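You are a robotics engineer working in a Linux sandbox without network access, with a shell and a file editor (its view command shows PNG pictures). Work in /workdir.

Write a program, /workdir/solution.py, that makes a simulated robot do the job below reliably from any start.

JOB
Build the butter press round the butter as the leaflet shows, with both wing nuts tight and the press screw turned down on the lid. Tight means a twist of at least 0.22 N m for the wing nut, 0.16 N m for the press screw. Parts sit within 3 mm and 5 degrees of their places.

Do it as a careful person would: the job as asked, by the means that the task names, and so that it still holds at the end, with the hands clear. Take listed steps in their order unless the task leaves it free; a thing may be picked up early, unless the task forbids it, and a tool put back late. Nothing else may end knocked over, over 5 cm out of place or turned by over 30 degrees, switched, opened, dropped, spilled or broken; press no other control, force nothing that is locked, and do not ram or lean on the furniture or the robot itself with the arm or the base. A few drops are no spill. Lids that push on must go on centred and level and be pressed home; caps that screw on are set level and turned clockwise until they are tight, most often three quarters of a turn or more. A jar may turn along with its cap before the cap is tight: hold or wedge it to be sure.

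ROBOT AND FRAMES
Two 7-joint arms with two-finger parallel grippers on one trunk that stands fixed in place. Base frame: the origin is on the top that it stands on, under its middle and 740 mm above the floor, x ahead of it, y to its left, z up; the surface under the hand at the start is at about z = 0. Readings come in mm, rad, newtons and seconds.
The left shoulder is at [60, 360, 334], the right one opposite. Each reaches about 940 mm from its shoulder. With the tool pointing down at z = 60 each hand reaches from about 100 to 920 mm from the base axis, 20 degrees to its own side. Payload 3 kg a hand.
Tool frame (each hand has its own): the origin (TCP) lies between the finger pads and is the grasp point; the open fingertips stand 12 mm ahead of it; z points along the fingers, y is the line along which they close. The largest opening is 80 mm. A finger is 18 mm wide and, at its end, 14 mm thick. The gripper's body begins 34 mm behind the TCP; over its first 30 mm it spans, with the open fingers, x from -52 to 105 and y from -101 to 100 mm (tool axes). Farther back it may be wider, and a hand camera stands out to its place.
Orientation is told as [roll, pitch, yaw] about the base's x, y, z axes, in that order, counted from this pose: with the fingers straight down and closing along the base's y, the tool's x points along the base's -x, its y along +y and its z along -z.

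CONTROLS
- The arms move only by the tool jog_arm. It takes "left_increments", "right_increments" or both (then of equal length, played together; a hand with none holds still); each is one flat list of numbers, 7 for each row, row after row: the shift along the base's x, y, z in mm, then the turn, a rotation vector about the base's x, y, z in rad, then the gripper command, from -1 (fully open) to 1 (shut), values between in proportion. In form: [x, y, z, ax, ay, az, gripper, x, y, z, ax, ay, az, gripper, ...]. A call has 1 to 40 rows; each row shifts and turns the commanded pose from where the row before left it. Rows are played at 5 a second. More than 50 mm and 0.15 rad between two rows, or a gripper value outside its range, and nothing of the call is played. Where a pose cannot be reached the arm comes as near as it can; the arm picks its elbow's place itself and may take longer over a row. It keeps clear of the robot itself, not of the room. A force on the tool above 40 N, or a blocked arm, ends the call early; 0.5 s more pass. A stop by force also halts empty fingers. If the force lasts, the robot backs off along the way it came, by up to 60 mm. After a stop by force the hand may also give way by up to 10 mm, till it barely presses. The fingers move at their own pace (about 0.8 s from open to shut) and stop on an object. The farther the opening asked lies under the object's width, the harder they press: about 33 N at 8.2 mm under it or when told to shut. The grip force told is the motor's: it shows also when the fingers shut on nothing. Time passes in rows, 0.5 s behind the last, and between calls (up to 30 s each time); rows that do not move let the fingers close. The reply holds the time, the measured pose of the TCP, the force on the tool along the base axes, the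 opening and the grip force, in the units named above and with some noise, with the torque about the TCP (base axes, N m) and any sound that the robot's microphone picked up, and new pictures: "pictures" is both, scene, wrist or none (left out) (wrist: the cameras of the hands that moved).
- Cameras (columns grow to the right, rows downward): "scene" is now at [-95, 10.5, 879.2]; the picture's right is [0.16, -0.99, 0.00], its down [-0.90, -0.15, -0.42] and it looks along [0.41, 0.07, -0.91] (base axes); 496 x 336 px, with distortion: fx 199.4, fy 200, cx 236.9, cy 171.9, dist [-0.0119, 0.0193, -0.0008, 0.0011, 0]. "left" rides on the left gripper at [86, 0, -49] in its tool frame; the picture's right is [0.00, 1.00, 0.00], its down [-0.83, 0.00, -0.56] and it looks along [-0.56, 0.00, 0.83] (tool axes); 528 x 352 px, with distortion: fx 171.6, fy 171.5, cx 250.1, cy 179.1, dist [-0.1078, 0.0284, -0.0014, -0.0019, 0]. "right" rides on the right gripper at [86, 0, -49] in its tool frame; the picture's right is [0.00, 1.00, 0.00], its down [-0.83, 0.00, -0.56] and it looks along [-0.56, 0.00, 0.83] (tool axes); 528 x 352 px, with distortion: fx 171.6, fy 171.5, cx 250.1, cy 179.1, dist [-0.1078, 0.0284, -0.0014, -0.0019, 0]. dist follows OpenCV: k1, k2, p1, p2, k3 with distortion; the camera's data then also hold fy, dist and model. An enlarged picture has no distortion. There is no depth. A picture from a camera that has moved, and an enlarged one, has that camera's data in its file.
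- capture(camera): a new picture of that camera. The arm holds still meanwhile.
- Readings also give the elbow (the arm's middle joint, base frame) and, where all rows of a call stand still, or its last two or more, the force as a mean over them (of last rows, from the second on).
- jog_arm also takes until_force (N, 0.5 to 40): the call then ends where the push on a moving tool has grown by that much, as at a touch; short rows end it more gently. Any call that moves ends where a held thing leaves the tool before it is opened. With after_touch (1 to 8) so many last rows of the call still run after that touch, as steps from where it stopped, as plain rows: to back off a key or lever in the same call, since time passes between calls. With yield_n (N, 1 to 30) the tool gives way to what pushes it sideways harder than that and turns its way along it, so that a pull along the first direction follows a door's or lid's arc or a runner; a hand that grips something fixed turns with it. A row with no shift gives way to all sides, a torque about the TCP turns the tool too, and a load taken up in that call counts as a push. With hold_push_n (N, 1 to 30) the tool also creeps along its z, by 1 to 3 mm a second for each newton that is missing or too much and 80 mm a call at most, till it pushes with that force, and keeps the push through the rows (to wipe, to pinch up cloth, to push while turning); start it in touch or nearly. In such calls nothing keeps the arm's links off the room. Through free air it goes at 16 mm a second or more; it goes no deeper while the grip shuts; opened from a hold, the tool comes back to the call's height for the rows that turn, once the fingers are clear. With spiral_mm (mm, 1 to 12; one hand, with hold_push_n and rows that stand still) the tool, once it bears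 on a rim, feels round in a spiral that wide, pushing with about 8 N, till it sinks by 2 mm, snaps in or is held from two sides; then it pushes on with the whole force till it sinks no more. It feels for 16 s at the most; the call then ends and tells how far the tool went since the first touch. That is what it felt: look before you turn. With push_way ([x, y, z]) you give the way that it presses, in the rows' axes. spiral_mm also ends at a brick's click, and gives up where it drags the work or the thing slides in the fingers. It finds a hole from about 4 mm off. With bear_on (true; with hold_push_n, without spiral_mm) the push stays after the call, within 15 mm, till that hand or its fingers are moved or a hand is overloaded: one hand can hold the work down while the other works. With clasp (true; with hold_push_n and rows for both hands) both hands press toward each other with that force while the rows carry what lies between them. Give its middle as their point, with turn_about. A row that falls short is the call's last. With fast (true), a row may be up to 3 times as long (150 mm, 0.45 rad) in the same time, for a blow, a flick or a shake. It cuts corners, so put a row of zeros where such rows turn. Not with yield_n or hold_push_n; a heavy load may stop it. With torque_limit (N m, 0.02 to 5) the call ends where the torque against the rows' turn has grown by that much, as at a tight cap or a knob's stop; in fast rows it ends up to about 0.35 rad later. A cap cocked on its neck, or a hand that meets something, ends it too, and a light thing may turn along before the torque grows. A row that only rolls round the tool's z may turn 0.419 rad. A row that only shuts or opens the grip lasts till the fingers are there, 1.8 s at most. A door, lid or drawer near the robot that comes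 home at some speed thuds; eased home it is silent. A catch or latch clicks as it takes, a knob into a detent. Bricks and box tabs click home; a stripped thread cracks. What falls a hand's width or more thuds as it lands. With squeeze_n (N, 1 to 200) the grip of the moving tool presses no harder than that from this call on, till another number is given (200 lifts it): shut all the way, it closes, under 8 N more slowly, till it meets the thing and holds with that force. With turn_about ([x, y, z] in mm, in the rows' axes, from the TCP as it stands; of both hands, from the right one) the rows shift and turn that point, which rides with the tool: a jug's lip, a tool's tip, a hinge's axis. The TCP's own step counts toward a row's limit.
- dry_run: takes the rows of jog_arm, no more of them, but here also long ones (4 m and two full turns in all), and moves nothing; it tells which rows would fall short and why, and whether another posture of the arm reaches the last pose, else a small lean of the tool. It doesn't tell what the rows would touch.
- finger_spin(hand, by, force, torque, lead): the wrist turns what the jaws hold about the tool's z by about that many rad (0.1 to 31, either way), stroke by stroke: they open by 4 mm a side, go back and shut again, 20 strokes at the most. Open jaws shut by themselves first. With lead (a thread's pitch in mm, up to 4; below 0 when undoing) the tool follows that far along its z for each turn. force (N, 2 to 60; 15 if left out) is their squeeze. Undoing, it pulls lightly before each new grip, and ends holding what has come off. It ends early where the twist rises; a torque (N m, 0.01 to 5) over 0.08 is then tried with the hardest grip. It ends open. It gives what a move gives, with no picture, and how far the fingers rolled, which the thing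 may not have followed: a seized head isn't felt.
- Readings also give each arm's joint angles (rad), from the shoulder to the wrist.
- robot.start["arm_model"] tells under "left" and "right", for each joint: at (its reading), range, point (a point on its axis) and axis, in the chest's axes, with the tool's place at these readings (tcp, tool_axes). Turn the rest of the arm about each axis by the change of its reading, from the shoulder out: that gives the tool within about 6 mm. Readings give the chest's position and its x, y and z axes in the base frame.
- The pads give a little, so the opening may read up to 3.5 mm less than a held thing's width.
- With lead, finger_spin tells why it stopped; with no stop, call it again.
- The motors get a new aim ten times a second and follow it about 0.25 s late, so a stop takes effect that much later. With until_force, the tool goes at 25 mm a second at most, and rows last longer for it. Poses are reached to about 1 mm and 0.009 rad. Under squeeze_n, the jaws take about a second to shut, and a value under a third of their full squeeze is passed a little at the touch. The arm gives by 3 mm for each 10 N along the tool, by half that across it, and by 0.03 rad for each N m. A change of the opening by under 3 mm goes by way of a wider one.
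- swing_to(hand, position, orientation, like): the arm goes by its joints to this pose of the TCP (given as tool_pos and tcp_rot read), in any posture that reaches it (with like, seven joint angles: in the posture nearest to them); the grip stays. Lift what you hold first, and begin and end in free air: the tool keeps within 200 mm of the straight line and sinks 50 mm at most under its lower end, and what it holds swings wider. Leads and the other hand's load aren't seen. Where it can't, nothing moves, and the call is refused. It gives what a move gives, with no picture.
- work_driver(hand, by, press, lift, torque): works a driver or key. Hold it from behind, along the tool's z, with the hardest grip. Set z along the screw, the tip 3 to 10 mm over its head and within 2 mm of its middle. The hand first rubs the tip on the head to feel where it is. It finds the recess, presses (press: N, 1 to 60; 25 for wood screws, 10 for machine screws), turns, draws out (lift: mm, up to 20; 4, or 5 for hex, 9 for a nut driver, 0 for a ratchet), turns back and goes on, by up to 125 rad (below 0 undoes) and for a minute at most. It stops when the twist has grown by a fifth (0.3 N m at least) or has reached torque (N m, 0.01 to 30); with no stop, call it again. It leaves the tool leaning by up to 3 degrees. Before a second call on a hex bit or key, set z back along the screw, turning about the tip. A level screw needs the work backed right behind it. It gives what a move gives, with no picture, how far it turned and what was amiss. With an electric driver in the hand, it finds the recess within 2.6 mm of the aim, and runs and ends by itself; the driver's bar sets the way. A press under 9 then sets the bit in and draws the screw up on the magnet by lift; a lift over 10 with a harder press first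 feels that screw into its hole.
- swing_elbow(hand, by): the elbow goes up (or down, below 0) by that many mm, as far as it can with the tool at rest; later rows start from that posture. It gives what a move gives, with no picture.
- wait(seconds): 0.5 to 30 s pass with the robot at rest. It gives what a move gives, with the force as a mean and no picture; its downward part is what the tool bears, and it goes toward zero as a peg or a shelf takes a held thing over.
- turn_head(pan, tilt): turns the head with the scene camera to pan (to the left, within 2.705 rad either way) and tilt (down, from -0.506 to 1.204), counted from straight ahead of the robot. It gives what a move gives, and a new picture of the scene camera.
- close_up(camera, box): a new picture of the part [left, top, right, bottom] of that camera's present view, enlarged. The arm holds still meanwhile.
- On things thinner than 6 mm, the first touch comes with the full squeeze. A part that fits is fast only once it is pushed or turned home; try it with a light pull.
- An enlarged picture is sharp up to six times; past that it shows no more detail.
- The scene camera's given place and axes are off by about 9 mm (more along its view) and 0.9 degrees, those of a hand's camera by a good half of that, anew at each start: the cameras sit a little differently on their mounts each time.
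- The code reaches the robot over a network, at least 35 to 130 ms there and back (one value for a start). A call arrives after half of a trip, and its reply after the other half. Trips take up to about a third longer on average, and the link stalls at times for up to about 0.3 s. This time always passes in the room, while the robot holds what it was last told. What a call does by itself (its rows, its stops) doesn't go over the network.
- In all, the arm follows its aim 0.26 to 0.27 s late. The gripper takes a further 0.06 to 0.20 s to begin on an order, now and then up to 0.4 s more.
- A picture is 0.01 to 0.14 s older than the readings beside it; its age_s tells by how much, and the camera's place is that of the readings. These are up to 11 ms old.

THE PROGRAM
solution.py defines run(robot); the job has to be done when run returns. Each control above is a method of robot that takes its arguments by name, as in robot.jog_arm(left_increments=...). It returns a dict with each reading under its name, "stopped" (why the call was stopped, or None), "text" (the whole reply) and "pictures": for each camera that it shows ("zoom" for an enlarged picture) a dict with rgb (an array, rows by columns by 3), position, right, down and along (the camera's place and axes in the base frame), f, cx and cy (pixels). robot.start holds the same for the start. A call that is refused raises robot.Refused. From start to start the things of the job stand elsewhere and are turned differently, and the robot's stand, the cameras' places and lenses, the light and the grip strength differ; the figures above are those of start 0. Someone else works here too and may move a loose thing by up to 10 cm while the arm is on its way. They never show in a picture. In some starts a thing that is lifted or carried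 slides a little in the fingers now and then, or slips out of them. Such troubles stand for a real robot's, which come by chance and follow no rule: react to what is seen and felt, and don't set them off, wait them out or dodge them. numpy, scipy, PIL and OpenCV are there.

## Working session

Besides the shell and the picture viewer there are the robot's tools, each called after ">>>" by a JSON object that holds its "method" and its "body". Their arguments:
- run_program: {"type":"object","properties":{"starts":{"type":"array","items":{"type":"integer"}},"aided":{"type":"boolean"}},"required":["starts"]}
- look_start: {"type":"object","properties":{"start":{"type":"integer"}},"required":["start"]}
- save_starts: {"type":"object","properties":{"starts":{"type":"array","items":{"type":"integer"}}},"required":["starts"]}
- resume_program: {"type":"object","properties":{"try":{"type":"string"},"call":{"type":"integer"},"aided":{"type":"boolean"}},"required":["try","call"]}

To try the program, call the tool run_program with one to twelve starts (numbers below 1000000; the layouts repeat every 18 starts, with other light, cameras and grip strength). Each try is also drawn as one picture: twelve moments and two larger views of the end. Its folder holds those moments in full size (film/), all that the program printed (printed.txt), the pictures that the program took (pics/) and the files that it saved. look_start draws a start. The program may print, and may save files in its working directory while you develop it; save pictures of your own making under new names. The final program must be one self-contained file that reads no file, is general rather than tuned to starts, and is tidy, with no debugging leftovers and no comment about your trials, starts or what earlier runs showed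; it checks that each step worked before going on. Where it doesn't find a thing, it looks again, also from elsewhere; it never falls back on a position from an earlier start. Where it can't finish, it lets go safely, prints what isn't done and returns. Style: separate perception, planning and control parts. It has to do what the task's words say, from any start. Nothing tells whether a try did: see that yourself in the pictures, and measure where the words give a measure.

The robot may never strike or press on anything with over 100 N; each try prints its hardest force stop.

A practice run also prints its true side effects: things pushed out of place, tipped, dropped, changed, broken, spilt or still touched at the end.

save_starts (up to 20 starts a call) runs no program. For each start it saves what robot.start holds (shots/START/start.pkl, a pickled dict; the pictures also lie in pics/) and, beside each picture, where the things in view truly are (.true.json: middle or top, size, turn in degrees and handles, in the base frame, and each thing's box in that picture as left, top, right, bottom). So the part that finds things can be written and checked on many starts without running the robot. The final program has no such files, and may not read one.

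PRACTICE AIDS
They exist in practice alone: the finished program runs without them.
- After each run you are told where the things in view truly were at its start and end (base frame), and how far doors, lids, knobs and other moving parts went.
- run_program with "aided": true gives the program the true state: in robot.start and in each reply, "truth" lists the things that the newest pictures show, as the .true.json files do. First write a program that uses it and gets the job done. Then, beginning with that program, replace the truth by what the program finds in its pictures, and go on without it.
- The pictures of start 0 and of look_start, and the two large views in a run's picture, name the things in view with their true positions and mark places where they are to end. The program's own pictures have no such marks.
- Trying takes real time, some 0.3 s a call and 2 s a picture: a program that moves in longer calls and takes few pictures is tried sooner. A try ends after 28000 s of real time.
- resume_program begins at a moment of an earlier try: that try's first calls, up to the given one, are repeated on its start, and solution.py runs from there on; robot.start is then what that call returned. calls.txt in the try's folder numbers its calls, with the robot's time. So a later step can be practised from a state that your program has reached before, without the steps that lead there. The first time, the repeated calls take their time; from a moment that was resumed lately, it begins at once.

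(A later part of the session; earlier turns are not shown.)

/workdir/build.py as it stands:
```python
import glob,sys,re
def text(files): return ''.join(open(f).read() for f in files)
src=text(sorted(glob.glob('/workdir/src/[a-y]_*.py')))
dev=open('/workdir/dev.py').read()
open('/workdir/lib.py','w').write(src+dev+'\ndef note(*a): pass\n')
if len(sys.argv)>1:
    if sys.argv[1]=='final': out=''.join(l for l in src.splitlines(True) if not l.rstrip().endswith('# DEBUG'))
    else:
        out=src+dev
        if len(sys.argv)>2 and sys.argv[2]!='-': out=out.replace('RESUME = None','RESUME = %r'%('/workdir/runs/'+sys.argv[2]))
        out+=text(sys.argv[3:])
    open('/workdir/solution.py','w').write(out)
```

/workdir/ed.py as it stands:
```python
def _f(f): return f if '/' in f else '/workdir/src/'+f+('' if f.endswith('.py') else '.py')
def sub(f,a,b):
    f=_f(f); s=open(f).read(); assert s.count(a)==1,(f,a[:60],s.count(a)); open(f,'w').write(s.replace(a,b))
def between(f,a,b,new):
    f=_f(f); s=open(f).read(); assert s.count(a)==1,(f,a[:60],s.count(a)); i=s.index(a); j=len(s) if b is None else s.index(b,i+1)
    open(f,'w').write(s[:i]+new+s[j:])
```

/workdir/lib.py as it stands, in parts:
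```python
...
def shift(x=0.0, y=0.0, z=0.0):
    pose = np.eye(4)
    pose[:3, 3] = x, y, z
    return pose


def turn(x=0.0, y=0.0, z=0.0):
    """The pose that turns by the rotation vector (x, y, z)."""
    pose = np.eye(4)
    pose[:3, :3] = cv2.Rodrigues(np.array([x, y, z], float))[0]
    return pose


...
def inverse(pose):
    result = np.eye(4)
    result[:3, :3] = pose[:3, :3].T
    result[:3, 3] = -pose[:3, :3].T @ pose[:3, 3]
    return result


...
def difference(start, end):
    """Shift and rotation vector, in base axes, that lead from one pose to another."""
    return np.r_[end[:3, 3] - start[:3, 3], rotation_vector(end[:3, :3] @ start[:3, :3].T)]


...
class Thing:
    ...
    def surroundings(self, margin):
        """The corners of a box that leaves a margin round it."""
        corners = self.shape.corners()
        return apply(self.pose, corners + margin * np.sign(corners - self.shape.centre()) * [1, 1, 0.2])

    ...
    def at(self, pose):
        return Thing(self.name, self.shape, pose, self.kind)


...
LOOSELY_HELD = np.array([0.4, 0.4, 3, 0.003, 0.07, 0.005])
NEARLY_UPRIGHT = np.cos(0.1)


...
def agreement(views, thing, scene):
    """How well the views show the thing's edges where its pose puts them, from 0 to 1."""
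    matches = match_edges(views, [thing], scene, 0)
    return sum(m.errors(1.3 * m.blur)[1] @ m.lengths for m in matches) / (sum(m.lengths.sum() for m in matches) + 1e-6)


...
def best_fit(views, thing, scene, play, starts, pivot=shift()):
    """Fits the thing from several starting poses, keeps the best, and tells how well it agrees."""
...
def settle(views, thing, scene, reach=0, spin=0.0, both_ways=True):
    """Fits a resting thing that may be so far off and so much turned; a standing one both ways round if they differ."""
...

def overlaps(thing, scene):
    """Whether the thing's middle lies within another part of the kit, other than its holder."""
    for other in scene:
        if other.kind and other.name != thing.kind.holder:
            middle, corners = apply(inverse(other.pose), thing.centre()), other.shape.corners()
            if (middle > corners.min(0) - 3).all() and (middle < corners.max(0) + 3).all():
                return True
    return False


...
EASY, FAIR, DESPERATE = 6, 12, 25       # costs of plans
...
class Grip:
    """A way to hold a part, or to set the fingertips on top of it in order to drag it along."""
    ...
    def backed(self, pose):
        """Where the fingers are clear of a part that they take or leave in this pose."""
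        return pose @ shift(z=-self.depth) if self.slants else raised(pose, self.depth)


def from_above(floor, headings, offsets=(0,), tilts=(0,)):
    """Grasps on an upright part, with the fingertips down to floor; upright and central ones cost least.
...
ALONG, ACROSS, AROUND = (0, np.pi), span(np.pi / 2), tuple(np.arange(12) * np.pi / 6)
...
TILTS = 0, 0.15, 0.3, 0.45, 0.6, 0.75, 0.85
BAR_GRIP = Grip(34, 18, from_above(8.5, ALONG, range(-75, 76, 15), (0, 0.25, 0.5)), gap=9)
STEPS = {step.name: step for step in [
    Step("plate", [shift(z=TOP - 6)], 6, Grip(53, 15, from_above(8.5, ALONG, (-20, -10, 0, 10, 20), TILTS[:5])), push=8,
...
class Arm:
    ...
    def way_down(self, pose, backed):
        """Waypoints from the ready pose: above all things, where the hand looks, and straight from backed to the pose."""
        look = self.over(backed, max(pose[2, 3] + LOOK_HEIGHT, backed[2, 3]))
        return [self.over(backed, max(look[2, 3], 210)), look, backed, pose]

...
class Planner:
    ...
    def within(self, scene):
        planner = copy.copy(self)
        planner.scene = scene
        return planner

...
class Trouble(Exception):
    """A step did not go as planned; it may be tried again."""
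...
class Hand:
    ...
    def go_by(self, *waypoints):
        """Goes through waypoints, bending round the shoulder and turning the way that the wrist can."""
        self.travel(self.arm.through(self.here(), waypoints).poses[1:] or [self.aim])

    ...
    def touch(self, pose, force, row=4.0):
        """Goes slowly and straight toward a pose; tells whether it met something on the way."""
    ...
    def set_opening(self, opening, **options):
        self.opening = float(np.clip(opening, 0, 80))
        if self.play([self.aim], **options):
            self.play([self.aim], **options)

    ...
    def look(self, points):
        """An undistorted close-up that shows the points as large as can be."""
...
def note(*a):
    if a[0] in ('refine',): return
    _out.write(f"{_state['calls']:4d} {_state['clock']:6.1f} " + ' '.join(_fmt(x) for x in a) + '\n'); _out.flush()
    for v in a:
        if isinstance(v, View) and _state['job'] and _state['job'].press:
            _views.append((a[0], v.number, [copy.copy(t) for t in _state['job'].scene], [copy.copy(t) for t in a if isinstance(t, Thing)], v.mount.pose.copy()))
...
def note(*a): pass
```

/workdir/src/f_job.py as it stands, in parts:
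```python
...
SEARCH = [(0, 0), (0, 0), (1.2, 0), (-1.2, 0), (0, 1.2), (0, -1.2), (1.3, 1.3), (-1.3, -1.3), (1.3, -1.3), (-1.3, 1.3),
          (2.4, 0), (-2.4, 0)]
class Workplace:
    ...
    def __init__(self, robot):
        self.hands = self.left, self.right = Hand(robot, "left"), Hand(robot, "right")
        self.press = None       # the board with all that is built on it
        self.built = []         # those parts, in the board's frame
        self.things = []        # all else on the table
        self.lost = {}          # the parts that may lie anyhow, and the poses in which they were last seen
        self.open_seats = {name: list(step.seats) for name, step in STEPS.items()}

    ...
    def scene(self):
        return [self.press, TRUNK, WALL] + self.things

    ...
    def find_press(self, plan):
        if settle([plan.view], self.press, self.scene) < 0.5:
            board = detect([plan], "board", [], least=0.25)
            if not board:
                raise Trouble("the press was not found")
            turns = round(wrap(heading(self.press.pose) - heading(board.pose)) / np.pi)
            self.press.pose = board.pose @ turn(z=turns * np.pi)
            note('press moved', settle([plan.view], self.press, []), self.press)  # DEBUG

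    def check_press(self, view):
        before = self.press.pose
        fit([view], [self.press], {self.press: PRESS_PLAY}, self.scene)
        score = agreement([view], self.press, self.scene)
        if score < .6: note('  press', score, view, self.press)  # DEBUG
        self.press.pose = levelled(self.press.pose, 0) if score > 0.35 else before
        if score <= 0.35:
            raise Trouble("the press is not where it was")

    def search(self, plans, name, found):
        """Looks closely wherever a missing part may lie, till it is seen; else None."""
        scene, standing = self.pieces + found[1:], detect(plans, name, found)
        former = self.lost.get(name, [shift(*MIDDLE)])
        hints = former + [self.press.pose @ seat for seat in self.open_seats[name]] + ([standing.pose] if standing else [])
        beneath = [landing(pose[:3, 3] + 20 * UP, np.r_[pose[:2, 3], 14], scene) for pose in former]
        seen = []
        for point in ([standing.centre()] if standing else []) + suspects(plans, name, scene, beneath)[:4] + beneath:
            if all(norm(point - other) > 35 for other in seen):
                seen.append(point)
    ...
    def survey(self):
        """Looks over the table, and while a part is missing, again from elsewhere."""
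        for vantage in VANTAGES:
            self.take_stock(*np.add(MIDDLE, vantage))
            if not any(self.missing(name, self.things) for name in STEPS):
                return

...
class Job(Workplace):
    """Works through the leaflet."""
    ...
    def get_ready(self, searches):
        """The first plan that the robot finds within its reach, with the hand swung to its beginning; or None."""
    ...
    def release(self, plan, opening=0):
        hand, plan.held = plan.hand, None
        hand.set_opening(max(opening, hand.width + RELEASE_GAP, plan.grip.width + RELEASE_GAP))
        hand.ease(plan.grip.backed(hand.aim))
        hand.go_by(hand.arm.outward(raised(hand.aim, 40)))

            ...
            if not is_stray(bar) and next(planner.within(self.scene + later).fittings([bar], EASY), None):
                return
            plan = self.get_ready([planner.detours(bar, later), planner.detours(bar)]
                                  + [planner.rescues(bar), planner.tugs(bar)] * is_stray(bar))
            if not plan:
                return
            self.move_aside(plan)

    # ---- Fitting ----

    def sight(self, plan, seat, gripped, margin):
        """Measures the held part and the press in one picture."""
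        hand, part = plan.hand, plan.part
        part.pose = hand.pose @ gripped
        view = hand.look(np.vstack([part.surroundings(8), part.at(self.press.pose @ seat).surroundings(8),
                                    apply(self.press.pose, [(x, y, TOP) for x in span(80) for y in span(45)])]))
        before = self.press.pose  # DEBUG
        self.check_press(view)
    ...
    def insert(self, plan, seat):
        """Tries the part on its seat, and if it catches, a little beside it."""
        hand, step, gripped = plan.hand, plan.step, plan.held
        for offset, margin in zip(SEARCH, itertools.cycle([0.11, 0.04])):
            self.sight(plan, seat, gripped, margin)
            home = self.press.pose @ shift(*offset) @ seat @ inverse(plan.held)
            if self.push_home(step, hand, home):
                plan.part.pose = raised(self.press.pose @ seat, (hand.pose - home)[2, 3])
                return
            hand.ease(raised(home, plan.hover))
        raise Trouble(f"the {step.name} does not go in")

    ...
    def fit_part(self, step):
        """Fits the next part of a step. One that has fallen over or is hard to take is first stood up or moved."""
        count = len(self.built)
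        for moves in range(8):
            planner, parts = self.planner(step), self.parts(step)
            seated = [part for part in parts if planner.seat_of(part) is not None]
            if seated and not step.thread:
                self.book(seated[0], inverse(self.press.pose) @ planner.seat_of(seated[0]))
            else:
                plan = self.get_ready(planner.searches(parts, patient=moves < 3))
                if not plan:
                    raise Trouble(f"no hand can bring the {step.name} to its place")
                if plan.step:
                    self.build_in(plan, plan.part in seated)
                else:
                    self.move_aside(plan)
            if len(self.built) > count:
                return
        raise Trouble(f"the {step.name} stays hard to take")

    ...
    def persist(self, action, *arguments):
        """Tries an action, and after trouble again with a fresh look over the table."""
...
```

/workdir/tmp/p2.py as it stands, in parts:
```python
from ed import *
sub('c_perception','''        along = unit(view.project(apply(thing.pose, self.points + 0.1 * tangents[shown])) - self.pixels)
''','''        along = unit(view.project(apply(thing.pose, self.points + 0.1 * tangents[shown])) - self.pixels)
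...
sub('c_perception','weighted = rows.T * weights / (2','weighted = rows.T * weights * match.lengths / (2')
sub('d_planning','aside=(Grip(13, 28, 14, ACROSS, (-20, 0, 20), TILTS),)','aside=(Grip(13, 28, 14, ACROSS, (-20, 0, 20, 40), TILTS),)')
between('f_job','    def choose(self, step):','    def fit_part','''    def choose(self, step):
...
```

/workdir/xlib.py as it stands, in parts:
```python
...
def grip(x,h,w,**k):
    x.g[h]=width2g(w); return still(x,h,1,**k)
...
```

```bash
cd /workdir && cat > tmp/e.py <<'EOF'
from ed import *
sub('c_perception','''NEARLY_UPRIGHT = np.cos(0.1)
''','''IN_GROOVE = np.array([1, 1, 0, 0.02, 0, 0])
NEARLY_UPRIGHT = np.cos(0.1)
''')
sub('c_perception','''def overlaps(thing, scene):''','''def has_tipped(view, side, scene):
    """Whether a side leans in its groove."""
    foot, others = shift(z=5), [thing for thing in scene if thing is not side]
    starts = [side.pose @ foot @ turn(x=roll) @ inverse(foot) for roll in (0, 0.08, 0.14, -0.14)]
    scores = [best_fit([view], side.at(start), others, IN_GROOVE, [start], foot) for start in starts]
    return max(scores) > scores[0] + 0.2


def overlaps(thing, scene):''')
sub('d_planning','''STEPS = {step.name: step for step in [''','''STRAIGHTENING_GRIP = Grip(14, 18, from_above(64.5, ALONG, (-25, 0, 25), TILTS[:4]), gap=30, drags=True)
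STEPS = {step.name: step for step in [''')
sub('f_job','''        self.things = []        # all else on the table
''','''        self.tipped = []        # which of its pieces lean in their grooves
        self.things = []        # all else on the table
''')
sub('f_job','''            note('press moved', settle([plan.view], self.press, []), self.press)  # DEBUG
''','''            settle([plan.view], self.press, [])
            note('press moved', agreement([plan.view], self.press, []), self.press)  # DEBUG
        self.check_sides(plan.view)
''')
sub('f_job','''            raise Trouble("the press is not where it was")

''','''            raise Trouble("the press is not where it was")
        self.check_sides(view)

    def check_sides(self, view):
        """Until a clamp holds them, a part that catches may tip the sides outward, and they stay so."""
        pieces = [] if any(part.name == "clamp" for part in self.built) else self.pieces
        self.tipped = [number for number, piece in enumerate(pieces)
                       if piece.name == "side" and has_tipped(view, piece, pieces + self.things)]
        if self.tipped: note('TIPPED', self.tipped, view, [pieces[k] for k in self.tipped])  # DEBUG

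''')
sub('f_job','''    # ---- Fitting ----
''','''    def straighten(self, number):
        """Stands up a side that has tipped, by closing the fingers gently where it ought to be."""
        pieces = self.pieces
        planner, side = self.planner(STEPS["side"]).within(pieces + self.scene[1:]), pieces[number]
        plan = self.get_ready([planner.moves(STRAIGHTENING_GRIP, side, [(0, side.pose)], DESPERATE)])
        if plan:
            hand = plan.hand
            hand.opening = plan.grip.opening
            hand.go_by(*hand.arm.way_down(plan.pick, plan.grip.backed(plan.pick))[:3])
            if not hand.touch(plan.pick, 5):
                hand.set_opening(0, squeeze_n=7)
            note('straightened', hand.width, hand.force)  # DEBUG
            self.release(plan)
            self.check_press(hand.look(self.press.surroundings(0)))
            self.plan = None

    # ---- Fitting ----
''')
sub('f_job','''        for offset, margin in zip(SEARCH, itertools.cycle([0.11, 0.04])):
            self.sight(plan, seat, gripped, margin)
''','''        for attempt, offset in enumerate(SEARCH):
            self.sight(plan, seat, gripped, margin=0.04 if attempt % 2 else 0.11)
            if attempt and self.tipped:
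                raise Trouble("a side of the mould has tipped")
''')
sub('f_job','''        count = len(self.built)
        for moves in range(8):
''','''        for number in self.tipped:
            self.straighten(number)
        count = len(self.built)
        for moves in range(8):
''')
EOF
python tmp/e.py 2>&1 || PYTHONPATH=. python tmp/e.py; grep -n "press moved" -B3 -A3 src/f_job.py
cat > x12.py <<'EOF'

def _tip(self, number):
    pieces = self.pieces
    planner, side = self.planner(STEPS["side"]).within(pieces + self.scene[1:]), pieces[number]
    plan = self.get_ready([planner.moves(STRAIGHTENING_GRIP, side, [(0, side.pose)], DESPERATE)])
    hand = plan.hand
    hand.opening = 30
    hand.go_by(*hand.arm.way_down(plan.pick, plan.grip.backed(plan.pick))[:3])
    hand.touch(plan.pick, 5)
    hand.opening = 22
    hand.touch(side.pose @ shift(y=-14.5) @ plan.grasp, 6, row=2)
    note('tipped by', difference(plan.pick, hand.pose), hand.force)
    hand.set_opening(34)
    self.release(plan)
    self.check_press(hand.look(self.press.surroundings(0)))
    self.plan = None
def _work(self):
    self.persist(self.calibrate); self.survey()
    for name in ['plate', 'side', 'side', 'end']: self.persist(self.fit_part, STEPS[name])
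    sides = [k for k, p in enumerate(self.pieces) if p.name == 'side']
    _tip(self, sides[0])
    self.persist(self.fit_part, STEPS['end'])
    _tip(self, sides[0]); _tip(self, sides[1])
    self.tipped = []
    self.persist(self.fit_part, STEPS['clamp'])
    self.persist(self.fit_part, STEPS['clamp'])
Job.work = _work
EOF
python build.py dev - x12.py
```

```text
114-            turns = round(wrap(heading(self.press.pose) - heading(board.pose)) / np.pi)
115-            self.press.pose = board.pose @ turn(z=turns * np.pi)
116-            settle([plan.view], self.press, [])
117:            note('press moved', agreement([plan.view], self.press, []), self.press)  # DEBUG
118-        self.check_sides(plan.view)
119-
120-    def check_press(self, view):
```

```bash
cd /workdir && grep -n "DEBUG" src/* | grep -E "settle|fit\(|best_fit|\.pose =|= " | cut -c1-170
```

```text
src/e_control.py:75:            self.reply = reply  # DEBUG
src/f_job.py:341:        before = self.press.pose  # DEBUG
```

>>> {"method": "run_program", "body": {"starts": [1,9,21], "aided": true}}

```text
start 1: the program ran to its end; ended at 578 s after 316 calls; force stops 0; side effects: none; picture: runs/036_start1/film.png
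truly, at the start (base frame, mm): press board middle [292.0, 46.0, 79.0], turned -82.0 degrees; pattern plate middle [327.0, 257.0, 9.0], turned -110.0 degrees; butter block middle [295.0, 459.0, 24.0], turned -84.0 degrees; long mould side middle [419.0, 395.0, 45.0], turned -95.0 degrees; short mould end middle [444.0, -122.0, 40.0], turned -80.0 degrees; brass clamp middle [280.0, -141.0, 18.0], turned -92.0 degrees; long mould side middle [471.0, 391.0, 45.0], turned -95.0 degrees; short mould end middle [454.0, -181.0, 40.0], turned -80.0 degrees; brass clamp middle [234.0, -178.0, 18.0], turned -98.0 degrees; pressing lid middle [346.0, -229.0, 17.0], turned -85.0 degrees; crossbar middle [496.0, 72.0, 11.0], turned -90.0 degrees; wing nut middle [148.0, -194.0, 11.0], turned -110.0 degrees; wing nut middle [366.0, -328.0, 11.0], turned -74.0 degrees; press screw middle [464.0, -239.0, 44.0], turned -80.0 degrees; leaflet middle [638.0, 70.0, 133.0], turned -90.0 degrees; grooved block middle [445.0, 393.0, 9.0], turned -95.0 degrees
truly, at the end (base frame, mm): press board middle [292.0, 46.0, 79.0], turned -82.0 degrees; pattern plate middle [293.0, 45.0, 31.0], turned -82.0 degrees; butter block middle [295.0, 459.0, 24.0], turned -84.0 degrees; long mould side middle [258.0, 40.0, 55.0], turned -82.0 degrees; short mould end middle [300.0, -11.0, 60.0], turned -82.0 degrees; brass clamp middle [283.0, 114.0, 82.0], turned 98.0 degrees; long mould side middle [326.0, 50.0, 55.0], turned 98.0 degrees; short mould end middle [284.0, 101.0, 60.0], turned -82.0 degrees; brass clamp middle [303.0, -25.0, 82.0], turned -82.0 degrees; pressing lid middle [346.0, -229.0, 17.0], turned -85.0 degrees; crossbar middle [496.0, 72.0, 11.0], turned -90.0 degrees; wing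 nut middle [148.0, -194.0, 11.0], turned -110.0 degrees; wing nut middle [366.0, -328.0, 11.0], turned -74.0 degrees; press screw middle [464.0, -239.0, 44.0], turned -80.0 degrees
Trouble: a side of the mould has tipped.

start 9: the program ran to its end; ended at 507 s after 288 calls; force stops 0; side effects: none; picture: runs/036_start9/film.png
truly, at the start (base frame, mm): press board middle [328.0, 64.0, 79.0], turned -84.0 degrees; pattern plate middle [269.0, 327.0, 9.0], turned -116.0 degrees; butter block middle [255.0, 477.0, 24.0], turned -112.0 degrees; long mould side middle [435.0, 385.0, 45.0], turned -61.0 degrees; short mould end middle [463.0, -197.0, 40.0], turned -78.0 degrees; brass clamp middle [180.0, -98.0, 18.0], turned -88.0 degrees; long mould side middle [481.0, 410.0, 45.0], turned -61.0 degrees; short mould end middle [476.0, -255.0, 40.0], turned -78.0 degrees; brass clamp middle [341.0, -195.0, 18.0], turned -83.0 degrees; pressing lid middle [353.0, -286.0, 17.0], turned -91.0 degrees; crossbar middle [477.0, -3.0, 11.0], turned -98.0 degrees; wing nut middle [217.0, -234.0, 11.0], turned -103.0 degrees; wing nut middle [276.0, -277.0, 11.0], turned -102.0 degrees; press screw middle [488.0, -312.0, 44.0], turned -78.0 degrees; grooved block middle [458.0, 398.0, 9.0], turned -61.0 degrees; leaflet middle [638.0, 70.0, 133.0], turned -90.0 degrees
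truly, at the end (base frame, mm): press board middle [328.0, 64.0, 79.0], turned -84.0 degrees; pattern plate middle [329.0, 64.0, 31.0], turned -84.0 degrees; butter block middle [255.0, 477.0, 24.0], turned -112.0 degrees; long mould side middle [362.0, 67.0, 55.0], turned 96.0 degrees; short mould end middle [323.0, 120.0, 60.0], turned -84.0 degrees; brass clamp middle [322.0, 133.0, 82.0], turned -84.0 degrees; long mould side middle [294.0, 60.0, 55.0], turned -84.0 degrees; short mould end middle [335.0, 8.0, 60.0], turned -84.0 degrees; brass clamp middle [336.0, -6.0, 82.0], turned -84.0 degrees; pressing lid middle [353.0, -286.0, 17.0], turned -91.0 degrees; crossbar middle [477.0, -3.0, 11.0], turned -98.0 degrees; wing nut middle [217.0, -234.0, 11.0], turned -103.0 degrees; wing nut middle [276.0, -277.0, 11.0], turned -102.0 degrees; press screw middle [488.0, -312.0, 44.0], turned -78.0 degrees
Trouble: the press is not where it was.

start 21: the program ran to its end; ended at 546 s after 302 calls; force stops 0; side effects: none; picture: runs/036_start21/film.png
truly, at the start (base frame, mm): press board middle [322.0, 84.0, 79.0], turned -92.0 degrees; pattern plate middle [196.0, 185.0, 9.0], turned -91.0 degrees; butter block middle [276.0, 466.0, 24.0], turned -86.0 degrees; long mould side middle [417.0, 386.0, 45.0], turned -111.0 degrees; short mould end middle [450.0, -155.0, 40.0], turned -92.0 degrees; brass clamp middle [179.0, -101.0, 18.0], turned -78.0 degrees; long mould side middle [465.0, 367.0, 45.0], turned -111.0 degrees; short mould end middle [448.0, -215.0, 40.0], turned -92.0 degrees; brass clamp middle [188.0, -186.0, 18.0], turned -55.0 degrees; pressing lid middle [330.0, -291.0, 17.0], turned -104.0 degrees;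 crossbar middle [492.0, 61.0, 11.0], turned -91.0 degrees; wing nut middle [196.0, -260.0, 11.0], turned -119.0 degrees; wing nut middle [249.0, -316.0, 11.0], turned -79.0 degrees; press screw middle [447.0, -273.0, 44.0], turned -92.0 degrees; leaflet middle [629.0, 14.0, 133.0], turned -89.0 degrees; holding block middle [448.0, -215.0, 12.0], turned -92.0 degrees
truly, at the end (base frame, mm): press board middle [322.0, 84.0, 79.0], turned -92.0 degrees; pattern plate middle [323.0, 83.0, 31.0], turned -92.0 degrees; butter block middle [276.0, 466.0, 24.0], turned -86.0 degrees; long mould side middle [288.0, 86.0, 55.0], turned -92.0 degrees; short mould end middle [325.0, 140.0, 60.0], turned -92.0 degrees; brass clamp middle [326.0, 153.0, 82.0], turned -92.0 degrees; long mould side middle [357.0, 83.0, 55.0], turned 87.0 degrees; short mould end middle [320.0, 28.0, 60.0], turned -92.0 degrees; brass clamp middle [320.0, 13.0, 82.0], turned -93.0 degrees; pressing lid middle [330.0, -291.0, 17.0], turned -104.0 degrees; crossbar middle [492.0, 61.0, 11.0], turned -91.0 degrees; wing nut middle [196.0, -260.0, 11.0], turned -119.0 degrees; wing nut middle [249.0, -316.0, 11.0], turned -79.0 degrees; press screw middle [447.0, -273.0, 44.0], turned -92.0 degrees
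Trouble: the clamp has shifted in the fingers.
```

```bash
cd /workdir; for r in 036_start1 036_start9 036_start21; do echo == $r; ./lg $r 105 99999 150 'gripped|close look|refound|stop ' | grep -v '^ *[0-9]* *[0-9.]* plan .* fit'; done
```

```text
== 036_start1
 106  199.9 insert [0.92 0.41 0.45](-1 2 1) [-0.90 0.30 0.90] [-0.02 0.03 -0.01]
 111  204.6 verify 0.95 [0.25 0.34 0.11](3 -4 -1) v111 <side [326.6 51.2 18.1] 98.1 err [0.44 0.10 0.11] 0.1 t0> <board [292.2 46.0 0] 98.1 err [0.17 
 125  232.7 sight 0.92 [0.66 -0.38] [-0.13 0.15 -0](0 0 0) v125 <end [282.9 101.6 99.5] 97.8 err [1.03 -0.59 0.46] -0.2 t1>
 128  241.2 insert [0.90 -0.13 -0.17](0 0 -1) [0.60 -0.10 1.70] [-0.01 -0.04 0.05]
 132  245.1 verify 0.93 [0.38 -0.26 0.62](7 -9 0) v132 <end [285.1 101.1 28.6] 98.1 err [0.83 -0.15 0.62] 0.1 t0> <board [292.7 45.4 0] 98.1 err [0.72
 139  260.5 plan side left drag 0.44 [0 0 77.8] 0.15 0.65 [258.6 40.5] 
 142  267.4 tipped by [-12.9 -3.1 0.52](-2 -2 3) [1.10 0.80 1]
 147  272.8 TIPPED [2] v147 [<side [259.0 40.1 18.0] -82.0 err [5.0 0.08 -0] -0.0 t8>]
 150  276.8 plan side left drag 0.44 [0 0 77.8] 0.15 0.65 [259.0 40.1] 
 153  284.3 straightened 13.9 [-0.10 0.70 0]
 171  315.1 sight 0.86 [1.27 0.36] [-0.22 -0.02 -0.04](0 0 -0) v171 <end [300.3 -11.2 101.6] -81.9 err [1.19 0.85 0.58] 0.1 t1>
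 174  323.4 insert [-0.38 0.21 0.11](-1 -2 -3) [0.20 -0.20 0.90] [-0.01 -0.05 0]
 178  327.5 verify 0.94 [-0.09 -0.24 -1.20](4 8 1) v178 <end [301.0 -10.6 26.8] -81.8 err [1.25 0.26 -1.20] 0.2 t0> <board [293.1 45.6 0] 98.1 err [1.
 185  343.2 plan side left drag 0.44 [0 0 77.8] 0.15 0.65 [258.9 40.7] 
 188  350.2 tipped by [-13.9 -2.57 0.62](0 -3 4) [1.60 1.70 0.90]
 193  354.8 TIPPED [2] v193 [<side [258.7 40.0 18.0] -81.9 err [4.7 -0.04 -0] 0.1 t8>]
 196  358.9 plan side left drag 0.41 [0 0 77.8] 0.15 0.85 [327.0 49.7] 
 199  366.7 tipped by [13.7 1.78 0.22](-5 4 -1) [-3.1 -1.30 0.70]
 204  371.1   press 0.56 v204 <board [292.1 45.2 0.45] 97.9 err [0.07 -1.02 0.45] -0.1 t0>
 204  371.1 TIPPED [2 3] v204 [<side [257.9 40.4 18.0] -82.1 err [2.89 0.41 0] -0.1 t7> <side [326.2 49.9 18.0] 97.9 err [-3.8 -1.07 0] -0.1 t8>]
 218  398.1 TIPPED [2 3] v218 [<side [258.9 40.8 18.0] -81.9 err [3.9 0.77 -0] 0.1 t7> <side [327.2 50.5 18.0] 98.1 err [-2.77 -0.49 -0] 0.1 t8>]
 218  398.1 sight 0.94 [1.01 0.48] [0.65 -0.08 -0.03](0 -1 1) v218 <clamp [300.8 -24.5 101.5] 98.0 err [0.77 -0.47 0.51] 0.0 t1>
 220  401.5 insert [0.37 0.37 28.6](0 -1 -2) [0.60 0.10 0.70] [-0.02 -0.04 0.02]
 222  402.7 TIPPED [3] v222 [<side [327.0 50.7 18.0] 98.3 err [-2.99 -0.32 0] 0.3 t7>]
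 222  402.7 sight 0.96 [-0.20 0.08] [0.15 0.11 -0.07](-1 0 2) v222 <clamp [303.2 -24.7 100.7] 98.0 err [1.18 0.28 -0.35] -0.0 t0>
 222  402.7 TROUBLE a side of the mould has tipped [[318.5 -22.7 146.1]]
 222  402.7 park 2.66 [412.0 -84.0]
 225  411.0 set down [1.71 -0.65 -0.16](-1 0 1)
 243  436.3 TIPPED [3] v234 [<side [326.6 50.4 18.0] 98.0 err [-3.4 -0.62 0] 0.0 t7>]
 255  455.9 locate 0.33 0.86 <clamp [413.4 -85.2 -0.22] 97.7 err [1.22 -0.16 -0.22] -0.3 t0> [0 -0.01 1] v249 v252 v255
 261  471.2 plan side left drag 0.41 [0 0 77.8] 0.15 0.84 [326.6 50.4] 
 264  478.8 straightened 13.8 [-0.10 -0.90 -0.50]
 282  510.0 sight 0.95 [0.99 0.01] [0.29 -0.24 0.09](0 1 -0) v282 <clamp [303.2 -25.2 102.7] 98.1 err [0.27 -0.33 0.66] 0.1 t0>
 285  515.9 insert [-0.36 -0.74 0.58](-3 2 -1) [0.20 0.70 -0.20] [0.03 -0.02 0.01]
 289  519.4 verify 0.86 [-0.09 -0.55 0.69](5 -6 -3) v289 <clamp [303.2 -25.0 63.7] 98.0 err [0.06 -0.05 -0.31] 0.0 t0> <board [293.2 45.4 0] 98.2 err 
 306  560.0 sight 0.93 [-0.22 -0.17] [-0.98 0.37 0.07](-1 0 2) v306 <clamp [284.5 114.0 100.6] -82.0 err [1.42 -0.07 -0.36] 0.0 t0>
 309  565.9 insert [0.78 -0.05 -0.12](-2 0 0) [0.10 0 0.70] [0 -0.06 0.03]
 313  569.6 verify 0.87 [0.61 -0.28 -0.83](4 -4 -0) v313 <clamp [283.6 114.9 62.2] -81.9 err [0.51 0.79 -1.83] 0.1 t0> <board [292.9 45.4 0] 98.1 err 
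 316  577.5 END 545.8 17.0
== 036_start9
 111  208.3 sight 0.94 [-1.12 0.63] [-1.06 -0.11 -0.08](0 -1 -0) v111 <end [322.3 118.9 99.9] -83.8 err [-1.91 -0.19 -1.13] 0.2 t1>
 114  216.5 insert [-0.21 -0.23 -0.71](0 3 1) [0 0 -0.10] [0 0.04 0]
 118  220.8 verify 0.65 [0.06 -0.55 -0.14](-13 0 -7) v118 <end [322.1 119.2 27.9] -84.5 err [-0.95 -0.38 -0.14] -0.5 t0> <board [327.8 63.6 0] 95.9 er
 121  225.3 plan side left drag 0.38 [0 0 77.8] 0.15 0.66 [293.5 60.0] 
 124  232.0 tipped by [-13.0 -1.50 -0.28](-3 0 1) [4.2 0.70 -0.60]
 129  237.5   press 0.59 v129 <board [328.7 63.4 0.42] 95.9 err [0.73 -0.66 0.42] -0.1 t0>
 129  237.5 TIPPED [2] v129 [<side [294.4 59.8 18.0] -84.1 err [4.4 -0.16 -0] -0.1 t8>]
 132  241.3 plan side left drag 0.38 [0 0 77.8] 0.15 0.66 [294.4 59.8] 
 135  249.3 straightened 13.9 [0.40 0.50 0.80]
 150  271.9 sight 0.97 [-1.13 0.33] [-0.93 0.19 -0.01](0 0 1) v150 <end [334.7 7.8 101.1] 95.7 err [-1.41 -0.13 -0.88] -0.3 t1>
 153  280.1 insert [-0.49 -0.37 -0.42](-1 0 -4) [0.30 0.20 0.60] [-0.03 0.02 0.01]
 157  284.0 verify 0.84 [0.66 0.01 0.44](1 1 -4) v157 <end [334.3 7.7 28.4] 95.7 err [-0.66 -0.28 0.44] -0.3 t0> <board [327.8 63.9 0] 95.9 err [-0.19
 160  288.6 plan side left drag 0.38 [0 0 77.8] 0.15 0.66 [293.5 60.4] 
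 163  295.3 tipped by [-12.9 -1.86 0.02](0 -3 3) [5.0 -1.30 -2.10]
 168  300.8 TIPPED [2] v168 [<side [294.6 59.7 18.0] -84.1 err [4.6 -0.25 -0] -0.1 t7>]
 171  304.6 plan side left drag 0.36 [0 0 77.8] 0.15 0.91 [363.2 66.9] 
 174  311.2 tipped by [12.9 1.23 0.12](2 2 -0) [-3.8 -0.10 0.70]
 179  316.2   press 0.53 v179 <board [328.3 63.7 0.61] 95.7 err [0.24 -0.34 0.61] -0.3 t0>
 179  316.2 TIPPED [2 3] v179 [<side [293.9 60.3 18.0] -84.3 err [2.94 0.27 -0] -0.3 t5> <side [362.6 67.1 18.0] 95.7 err [-3.4 -0.86 -0] -0.3 t7>]
 193  342.2   press 0.56 v193 <board [328.6 64.9 0.30] 96.1 err [0.68 0.97 0.30] 0.1 t0>
 193  342.2 TIPPED [2 3] v193 [<side [294.3 61.3 18.0] -83.9 err [3.3 1.25 -0] 0.1 t5> <side [362.9 68.5 18.0] 96.1 err [-3.1 0.54 -0] 0.1 t7>]
 193  342.2 sight 0.88 [0.36 1.19] [-0.52 0.81 -0.18](-1 -1 1) v193 <clamp [335.1 -5.8 100.0] 95.6 err [0.04 1.19 0.02] -0.4 t1>
 197  349.2 insert [-1.72 0.64 21.0](2 -1 1) [-3.0 -0.80 0.90] [-0.02 0.03 -0.01]
 199  350.7   press 0.34 v199 <board [329.3 64.7 0.18] 95.9 err [1.27 0.76 0.18] -0.1 t0>
 199  350.7 TROUBLE the press is not where it was [[350.9 -4.7 146.7]]
 199  350.7 park 1.30 [340.0 -132.0]
 202  359.5 set down [0.09 0 -0.72](-2 3 1)
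 220  386.4 TIPPED [3] v211 [<side [362.6 67.6 18.0] 95.9 err [-3.4 -0.38 0] -0.1 t7>]
 232  406.5 locate 0.30 0.80 <clamp [340.5 -132.1 -0.47] -129.5 err [1 -0.39 -0.48] -0.5 t0> [-0.03 0.01 1] v226 v229 v232
 238  422.7 plan side left drag 0.36 [0 0 77.8] 0.15 0.91 [362.6 67.6] 
 241  430.6 straightened 14.1 [0.60 -0.40 -0.40]
 259  462.3 sight 0.91 [0.26 0.94] [-1.01 0.54 -0.14](-1 -1 1) v259 <clamp [336.5 -6.0 99.8] -84.6 err [0.42 1.09 -0.21] -0.6 t2>
 262  468.3 insert [1.24 0.12 -0.15](-4 2 1) [-0.50 -0.30 0.10] [0.02 -0.02 -0.02]
 266  471.7 verify 0.81 [1 -0.17 1.42](-1 -7 2) v266 <clamp [337.3 -5.7 64.4] -84.0 err [0.16 0.30 0.42] 0.0 t0> <board [329.0 64.6 0] 95.9 err [1.03 
 277  488.8 sight 0.92 [-0.40 -0.48] [-0.15 0.45 -0.01](0 0 1) v277 <clamp [322.0 134.8 100.7] 95.9 err [0.05 0.73 -0.31] -0.1 t1>
 280  494.7 insert [0.94 0.35 0.55](1 2 -1) [0.10 -0.10 0.20] [0.03 -0.06 0.03]
 284  498.7 verify 0.89 [0.28 -0.39 0.40](2 -1 0) v284 <clamp [321.6 133.7 63.4] 96.0 err [-0.39 0.63 -0.60] -0.0 t0> <board [328.7 63.9 0] 96.0 err [
 288  507.4 END 499.2 16.7
== 036_start21
 114  214.2   held 0.39 0.49 False [8.3 -0.15 1.31](0 124 -1)
 114  214.2 sight 0.49 [1.18 -0.66] [0.66 0.10 0.01](0 0 0) v114 <end [318.4 27.5 102.5] 87.8 err [0.35 0.45 0.55] -0.2 t1>
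 117  222.6 insert [0.40 0.67 0.26](1 -1 -2) [-0.60 0 0.50] [-0.01 -0.04 0.03]
 121  226.6 verify 0.92 [0.22 -0.18 1.07](2 7 -6) v121 <end [320.6 26.5 29.1] 87.1 err [-0.19 -0.60 1.07] 0.1 t0> <board [322.9 83.1 0] 87.4 err [0.89
 128  241.5 plan side left drag 0.31 [0 0 77.8] 0.15 0.50 [288.4 84.6] 
 131  248.3 tipped by [-14.0 1.18 0.02](0 -4 4) [3.3 1.20 -0.60]
 136  254.7   press 0.53 v136 <board [322.6 82.7 0.40] 87.7 err [0.58 -1.42 0.40] -0.3 t0>
 136  254.7 TIPPED [2] v136 [<side [288.1 84.1 18.0] -92.3 err [4.1 -0.92 0] -0.3 t8>]
 139  258.5 plan side left drag 0.32 [0 0 77.8] 0.15 0.50 [288.1 84.1] 
 142  266.1 straightened 14.1 [-0.30 -0.10 0.10]
 160  296.4 sight 0.78 [0.06 -0.02] [-0.05 -0.60 -0.10](1 0 -2) v160 <end [324.3 139.3 101.2] -92.5 err [0.20 -0.73 0.23] 0.5 t1>
 163  304.9 insert [0.46 0.71 -0.14](0 -2 -2) [-0.10 -0.50 0.80] [0 0.01 -0.01]
 167  309.0 verify 0.90 [-0.08 0.86 0.61](15 7 -6) v167 <end [324.8 140.0 28.6] -92.8 err [0.03 -0.46 0.61] -0.8 t0> <board [322.5 82.7 0] 87.6 err [0
 174  325.9 plan side left drag 0.32 [0 0 77.8] 0.15 0.50 [288.0 84.2] 
 177  333.0 tipped by [-13.4 1.54 0.42](2 -2 -3) [2.40 -0.20 -0.70]
 182  338.5   press 0.55 v182 <board [322.9 82.9 0.50] 87.8 err [0.87 -1.30 0.50] -0.2 t0>
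 182  338.5 TIPPED [2] v182 [<side [288.4 84.2 18.0] -92.2 err [4.4 -1.80 0] -0.2 t8>]
 185  342.4 plan side left drag 0.32 [0 0 77.8] 0.15 0.80 [357.3 81.5] 
 188  349.0 tipped by [13.1 -0.82 -0.38](4 5 -6) [-5.5 -0.70 -2.10]
 193  354.6   press 0.52 v193 <board [321.8 82.7 0.67] 87.4 err [-0.36 -1.39 0.67] -0.6 t0>
 193  354.6 TIPPED [2 3] v193 [<side [287.3 84.3 18.0] -92.6 err [3.3 -1.74 0] -0.6 t7> <side [356.3 81.2 18.0] 87.4 err [-4.7 -0.82 -0] -0.6 t8>]
 207  382.6   press 0.56 v207 <board [322.3 83.4 0.47] 87.7 err [0.32 -0.55 0.47] -0.3 t0>
 207  382.6 TIPPED [2 3] v207 [<side [287.8 84.8 18.0] -92.3 err [3.8 -1.15 0] -0.3 t7> <side [356.7 82.0 18.0] 87.7 err [-4.3 0.04 -0] -0.3 t8>]
 207  382.6   held 0.72 0.79 False [0.91 -0.32 -1.26](0 25 1)
 207  382.6 sight 0.79 [0.46 0.72] [-0.39 -0.37 -0.20](0 -1 1) v207 <clamp [318.5 11.8 101.1] 87.4 err [-0.59 -1.19 0.07] 0.4 t1>
 211  388.9 insert [1.05 0.47 27.7](-2 1 3) [-0.10 0.20 0.50] [0.02 -0.04 0]
 213  390.2 TIPPED [3] v213 [<side [356.9 81.7 18.0] 87.4 err [-3.1 -0.33 -0] -0.6 t7>]
 213  390.2   held 0.59 0.84 True [0.85 -0.72 -1.20](1 23 -0)
 213  390.2 sight 0.84 [0.17 -0.22] [0.85 -0.72 -1.20](1 23 -0) v213 <clamp [319.4 12.5 102.5] 87.9 err [-0.12 -0.50 0.50] -0.1 t1>
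 213  390.2 TROUBLE the clamp has shifted in the fingers [[335.6 12.8 146.2]]
 213  390.2 park 1.28 [388.0 -84.0]
 216  398.6 set down [0.38 0.41 0.50](6 5 -0)
 234  423.5 TIPPED [3] v225 [<side [356.8 81.7 18.0] 87.4 err [-3.2 -0.30 0] -0.6 t7>]
 246  444.3 locate 0.31 0.82 <clamp [388.1 -82.6 0.70] -92.1 err [0.17 -0.26 0.69] -0.1 t0> [-0.04 -0.01 1] v240 v243 v246
 252  460.3 plan side left drag 0.32 [0 0 77.8] 0.15 0.80 [356.8 81.7] 
 255  467.7 straightened 13.7 [0 -0.60 -1.10]
 273  498.1 sight 0.76 [0.87 0.10] [-0.23 -0.04 0.01](0 -1 1) v273 <clamp [319.1 12.2 100.3] -92.6 err [0.11 -0.67 -0.65] 0.4 t1>
 276  504.2 insert [0.05 0.05 0.17](-6 -2 -0) [-0.40 0.50 0.40] [-0.01 -0.05 -0.01]
 280  509.0 verify 0.92 [-0.44 -0.49 0.30](12 3 0) v280 <clamp [319.3 12.4 63.3] -92.6 err [-0.62 -0.84 -0.71] 0.4 t0> <board [322.9 83.3 0] 87.4 err 
 291  526.4 sight 0.83 [-0.64 -0.39] [-0.28 -0.11 -0.11](0 -1 0) v291 <clamp [325.3 153.3 100.6] 87.2 err [0.32 -0.75 -0.45] 0.2 t1>
 294  532.5 insert [0.67 0.12 0.50](0 1 2) [0.60 0.60 -0.30] [-0.04 -0.07 0]
 298  536.0 verify 0.87 [-0.42 0.09 0.42](12 8 8) v298 <clamp [325.1 153.4 63.4] 87.9 err [-0.79 0.22 -0.59] -0.1 t0> <board [322.4 82.9 0] 87.5 err [
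 302  545.7 END 521.2 16.4
```

```bash
cd /workdir && python build.py && (./allplan 2>&1 | tail -22 | cut -c1-200); (./py reg.py 0 2 > tmp/r0.txt 2>&1 & ./py reg.py 1 2 > tmp/r1.txt 2>&1; wait; tail -n 4 tmp/r0.txt tmp/r1.txt | cut -c1-200); python build.py dev; df -h /workdir | tail -1; du -sh runs
```

```text
0: | drag plate [258 298]->[285 298] r c2.1 room0.76 1s | drag crossbar [463 74]->[445 11] l c3.5 room0.64 1s | fit butter [237 472]->[291 64] l c8.5 tilt0.45 room0.00 0s | fit clamp [169 -180]->[303 
1: | drag crossbar [496 72]->[451 90] l c0.2 room0.81 1s | total 1
2: | fit plate [270 290]->[278 52] r c7.5 off10 tilt0.15 room0.60 0s | CARRY butter [241 462]->[278 27] l c10.2 off16 tilt0.85 room0.11 1s | CARRY nut [186 -235]->[277 104] r c2.1 tilt0.75 room0.16 1s
3: | drag crossbar [493 60]->[439 69] l c0.3 room0.85 2s | CARRY crossbar [439 69]->[148 108] r c4.2 room0.83 1s | CARRY nut [249 -316]->[320 32] l c1.2 room0.74 0s | total 3
4: | drag plate [203 275]->[221 248] r c3.6 off14 tilt0.15 room0.96 1s | CARRY crossbar [469 56]->[316 276] r c12.4 off45 tilt0.25 room0.78 1s | total 3
5: | drag crossbar [462 98]->[453 143] l c3.0 room0.80 1s | CARRY nut [215 -337]->[322 -1] r c2.7 tilt0.85 room0.15 0s | total 2
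6: | fit plate [275 315]->[309 47] r c8.5 off10 tilt0.15 room0.26 0s | drag crossbar [462 57]->[426 30] l c0.3 room0.88 2s | CARRY crossbar [426 30]->[148 84] r c3.9 room0.79 2s | CARRY clamp [273 -12
7: | drag plate [157 219]->[157 156] r c3.4 tilt0.30 room0.69 1s | drag crossbar [475 35]->[457 134] l c12.2 room0.81 1s | CARRY butter [230 475]->[338 8] l c3.8 tilt0.60 room0.07 1s | CARRY nut [245 
8: | CARRY crossbar [476 -2]->[148 84] r c12.4 off75 tilt0.25 room1.04 1s | fit nut [244 -320]->[336 181] l c10.4 room0.19 0s | CARRY nut [144 -248]->[324 21] r c2.4 tilt0.85 room0.15 0s | total 2
9: | fit plate [269 327]->[328 64] r c8.7 off20 room0.37 0s | drag crossbar [477 -3]->[450 33] r c0.5 room0.74 2s | CARRY crossbar [450 33]->[412 252] l c3.2 room0.41 1s | total 3
10: | drag crossbar [473 9]->[446 18] l c0.3 room0.87 2s | CARRY crossbar [446 18]->[148 84] r c4.1 room0.79 1s | CARRY nut [187 -265]->[322 111] r c3.1 tilt0.85 room0.10 1s | fit nut [234 -273]->[300
11: | drag plate [162 231]->[162 186] r c3.7 off14 tilt0.15 room0.80 1s | drag crossbar [464 110]->[446 146] l c1.5 room0.79 1s | CARRY butter [245 459]->[313 13] l c6.8 tilt0.60 room0.00 2s | fit nut
12: | drag plate [215 288]->[278 324] r c4.5 tilt0.30 room0.85 1s | CARRY butter [239 474]->[265 43] l c6.9 tilt0.60 room0.00 2s | CARRY nut [157 -242]->[284 117] r c2.5 tilt0.85 room0.12 1s | CARRY n
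13: | drag crossbar [492 35]->[456 26] l c3.0 room0.82 2s | CARRY crossbar [456 26]->[172 60] l c5.1 room0.15 1s | fit nut [260 -325]->[346 187] l c9.4 room0.22 0s | CARRY nut [203 -238]->[344 131] l 
14: | drag plate [179 279]->[278 261] r c13.0 off14 room0.97 1s | drag crossbar [470 -11]->[434 25] r c0.7 room0.85 2s | CARRY crossbar [434 25]->[364 228] l c3.0 room0.19 1s | fit clamp [298 -132]->[
15: | drag plate [193 299]->[238 272] r c6.2 off14 tilt0.30 room0.79 1s | CARRY butter [298 456]->[293 70] l c4.9 off30 tilt0.30 room0.09 1s | CARRY nut [150 -245]->[292 97] r c2.6 tilt0.75 room0.13 0
16: | drag plate [242 287]->[179 215] r c4.6 room0.92 2s | drag crossbar [456 20]->[438 92] l c6.0 room0.81 1s | CARRY nut [156 -231]->[261 96] r c2.6 tilt0.75 room0.14 1s | total 5
17: | drag plate [194 291]->[176 201] r c7.1 off14 tilt0.15 room0.93 1s | CARRY crossbar [442 110]->[244 -108] l c5.9 room0.78 1s | fit clamp [184 -178]->[334 18] r c7.7 off15 tilt0.60 room0.00 0s | C
==> tmp/r0.txt <==
  File "/workdir/lib.py", line 500, in colours
    red, green, blue = np.log(self.image + 8).transpose(2, 0, 1)
                       ~~~~~~~~~~~~~~~~~~~~~~~~~~~~~~~~^^^^^^^^^
ValueError: axes don't match array

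==> tmp/r1.txt <==
  File "/workdir/lib.py", line 500, in colours
    red, green, blue = np.log(self.image + 8).transpose(2, 0, 1)
                       ~~~~~~~~~~~~~~~~~~~~~~~~~~~~~~~~^^^^^^^^^
ValueError: axes don't match array
/dev/vda        252G  4.1G   78G   6% /
2.6G	runs
```

```bash
cd /workdir && grep -n "load(" reg.py drops.py | head; sed -n 1,40p reg.py | cut -c1-200
```

```text
reg.py:11:        shots,_=load(d+'/views.pkl'); ks=sorted(shots)
reg.py:13:    return pickle.load(open(f,'rb'))
drops.py:6:        shots,recs=load(d+'/views.pkl')
# regression of the first survey on stored views
from dv import *
import glob,sys,os,lib
def mk(s): return View(s['pic'],Thing('m',None,s['mount']),[Thing('f',visible_hand(s['width']),s['pose'])])
def sets(pats=('025','027','030','031','03[2-9]','0[4-9]?')):
    for d in sorted(sum((glob.glob(f'/workdir/runs/{p}_*') for p in pats),[])):
        if os.path.exists(d+'/views.pkl'): yield d
def small(d):
    f=d+'/survey.pkl'
    if not os.path.exists(f):
        shots,_=load(d+'/views.pkl'); ks=sorted(shots)
        pickle.dump([shots[k] for k in ks[:9]] if len(ks)>=9 and ks[0]<12 and shots[ks[6]]['truth'] else None,open(f,'wb'))
    return pickle.load(open(f,'rb'))
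if __name__=='__main__':
    part,of=int(sys.argv[1]),int(sys.argv[2])
    for i,d in enumerate(sets(sys.argv[3:]) if sys.argv[3:] else sets()):
        if i%of!=part: continue
        S=small(d)
        if not S: continue
        T=[]
        for s in S[6:9][::-1]:
            for t in truth_things(s['truth']):
                if all(u.name!=t.name or norm(u.pose[:2,3]-t.pose[:2,3])>5 for u in T): T.append(t)
        it=iter(S[6:9]); job=object.__new__(Job); job.left=job.right=None
        job.overview=lambda *a: mk(next(it)); job.things=[]; job.open_seats={n:list(s.seats) for n,s in STEPS.items()}
        job.press=[t for t in T if t.name=='board'][0]; job.lost={}; job.built=[]; job.search=lambda *a: None
        low=[]
        def note(*a):
            if a[0]=='detect' and a[3] and (a[3][0]>(.3 if not a[2] else .45)) and a[3][0]<.6: low.append(f'{a[1]}{"*" if a[2] else ""}:{a[3][0]:.2f}')
        lib.note=note
        t0=time.process_time(); job.take_stock(336,60); out=[]
        for n in list(KINDS)[1:]:
            f=[t for t in job.things if t.name==n]
            if len(f)!=dict(side=2,end=2,clamp=2,nut=2).get(n,1): out.append(f'MISSING {n}')
            for t in f:
                e=err(t,T)
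                if norm(e[:2])>4 or abs(e[2])>6: out.append(f'{n} err {np.round(e)}')
        cl=[np.round(t.pose[:2,3]).astype(int).tolist() for t in job.things if t.name=='clutter' and -420<t.pose[1,3]<600 and t.pose[0,3]<600]
        print(os.path.basename(d),f'{time.process_time()-t0:.0f}s',*out,'| low',*low,'| cl',*cl,flush=True)
```

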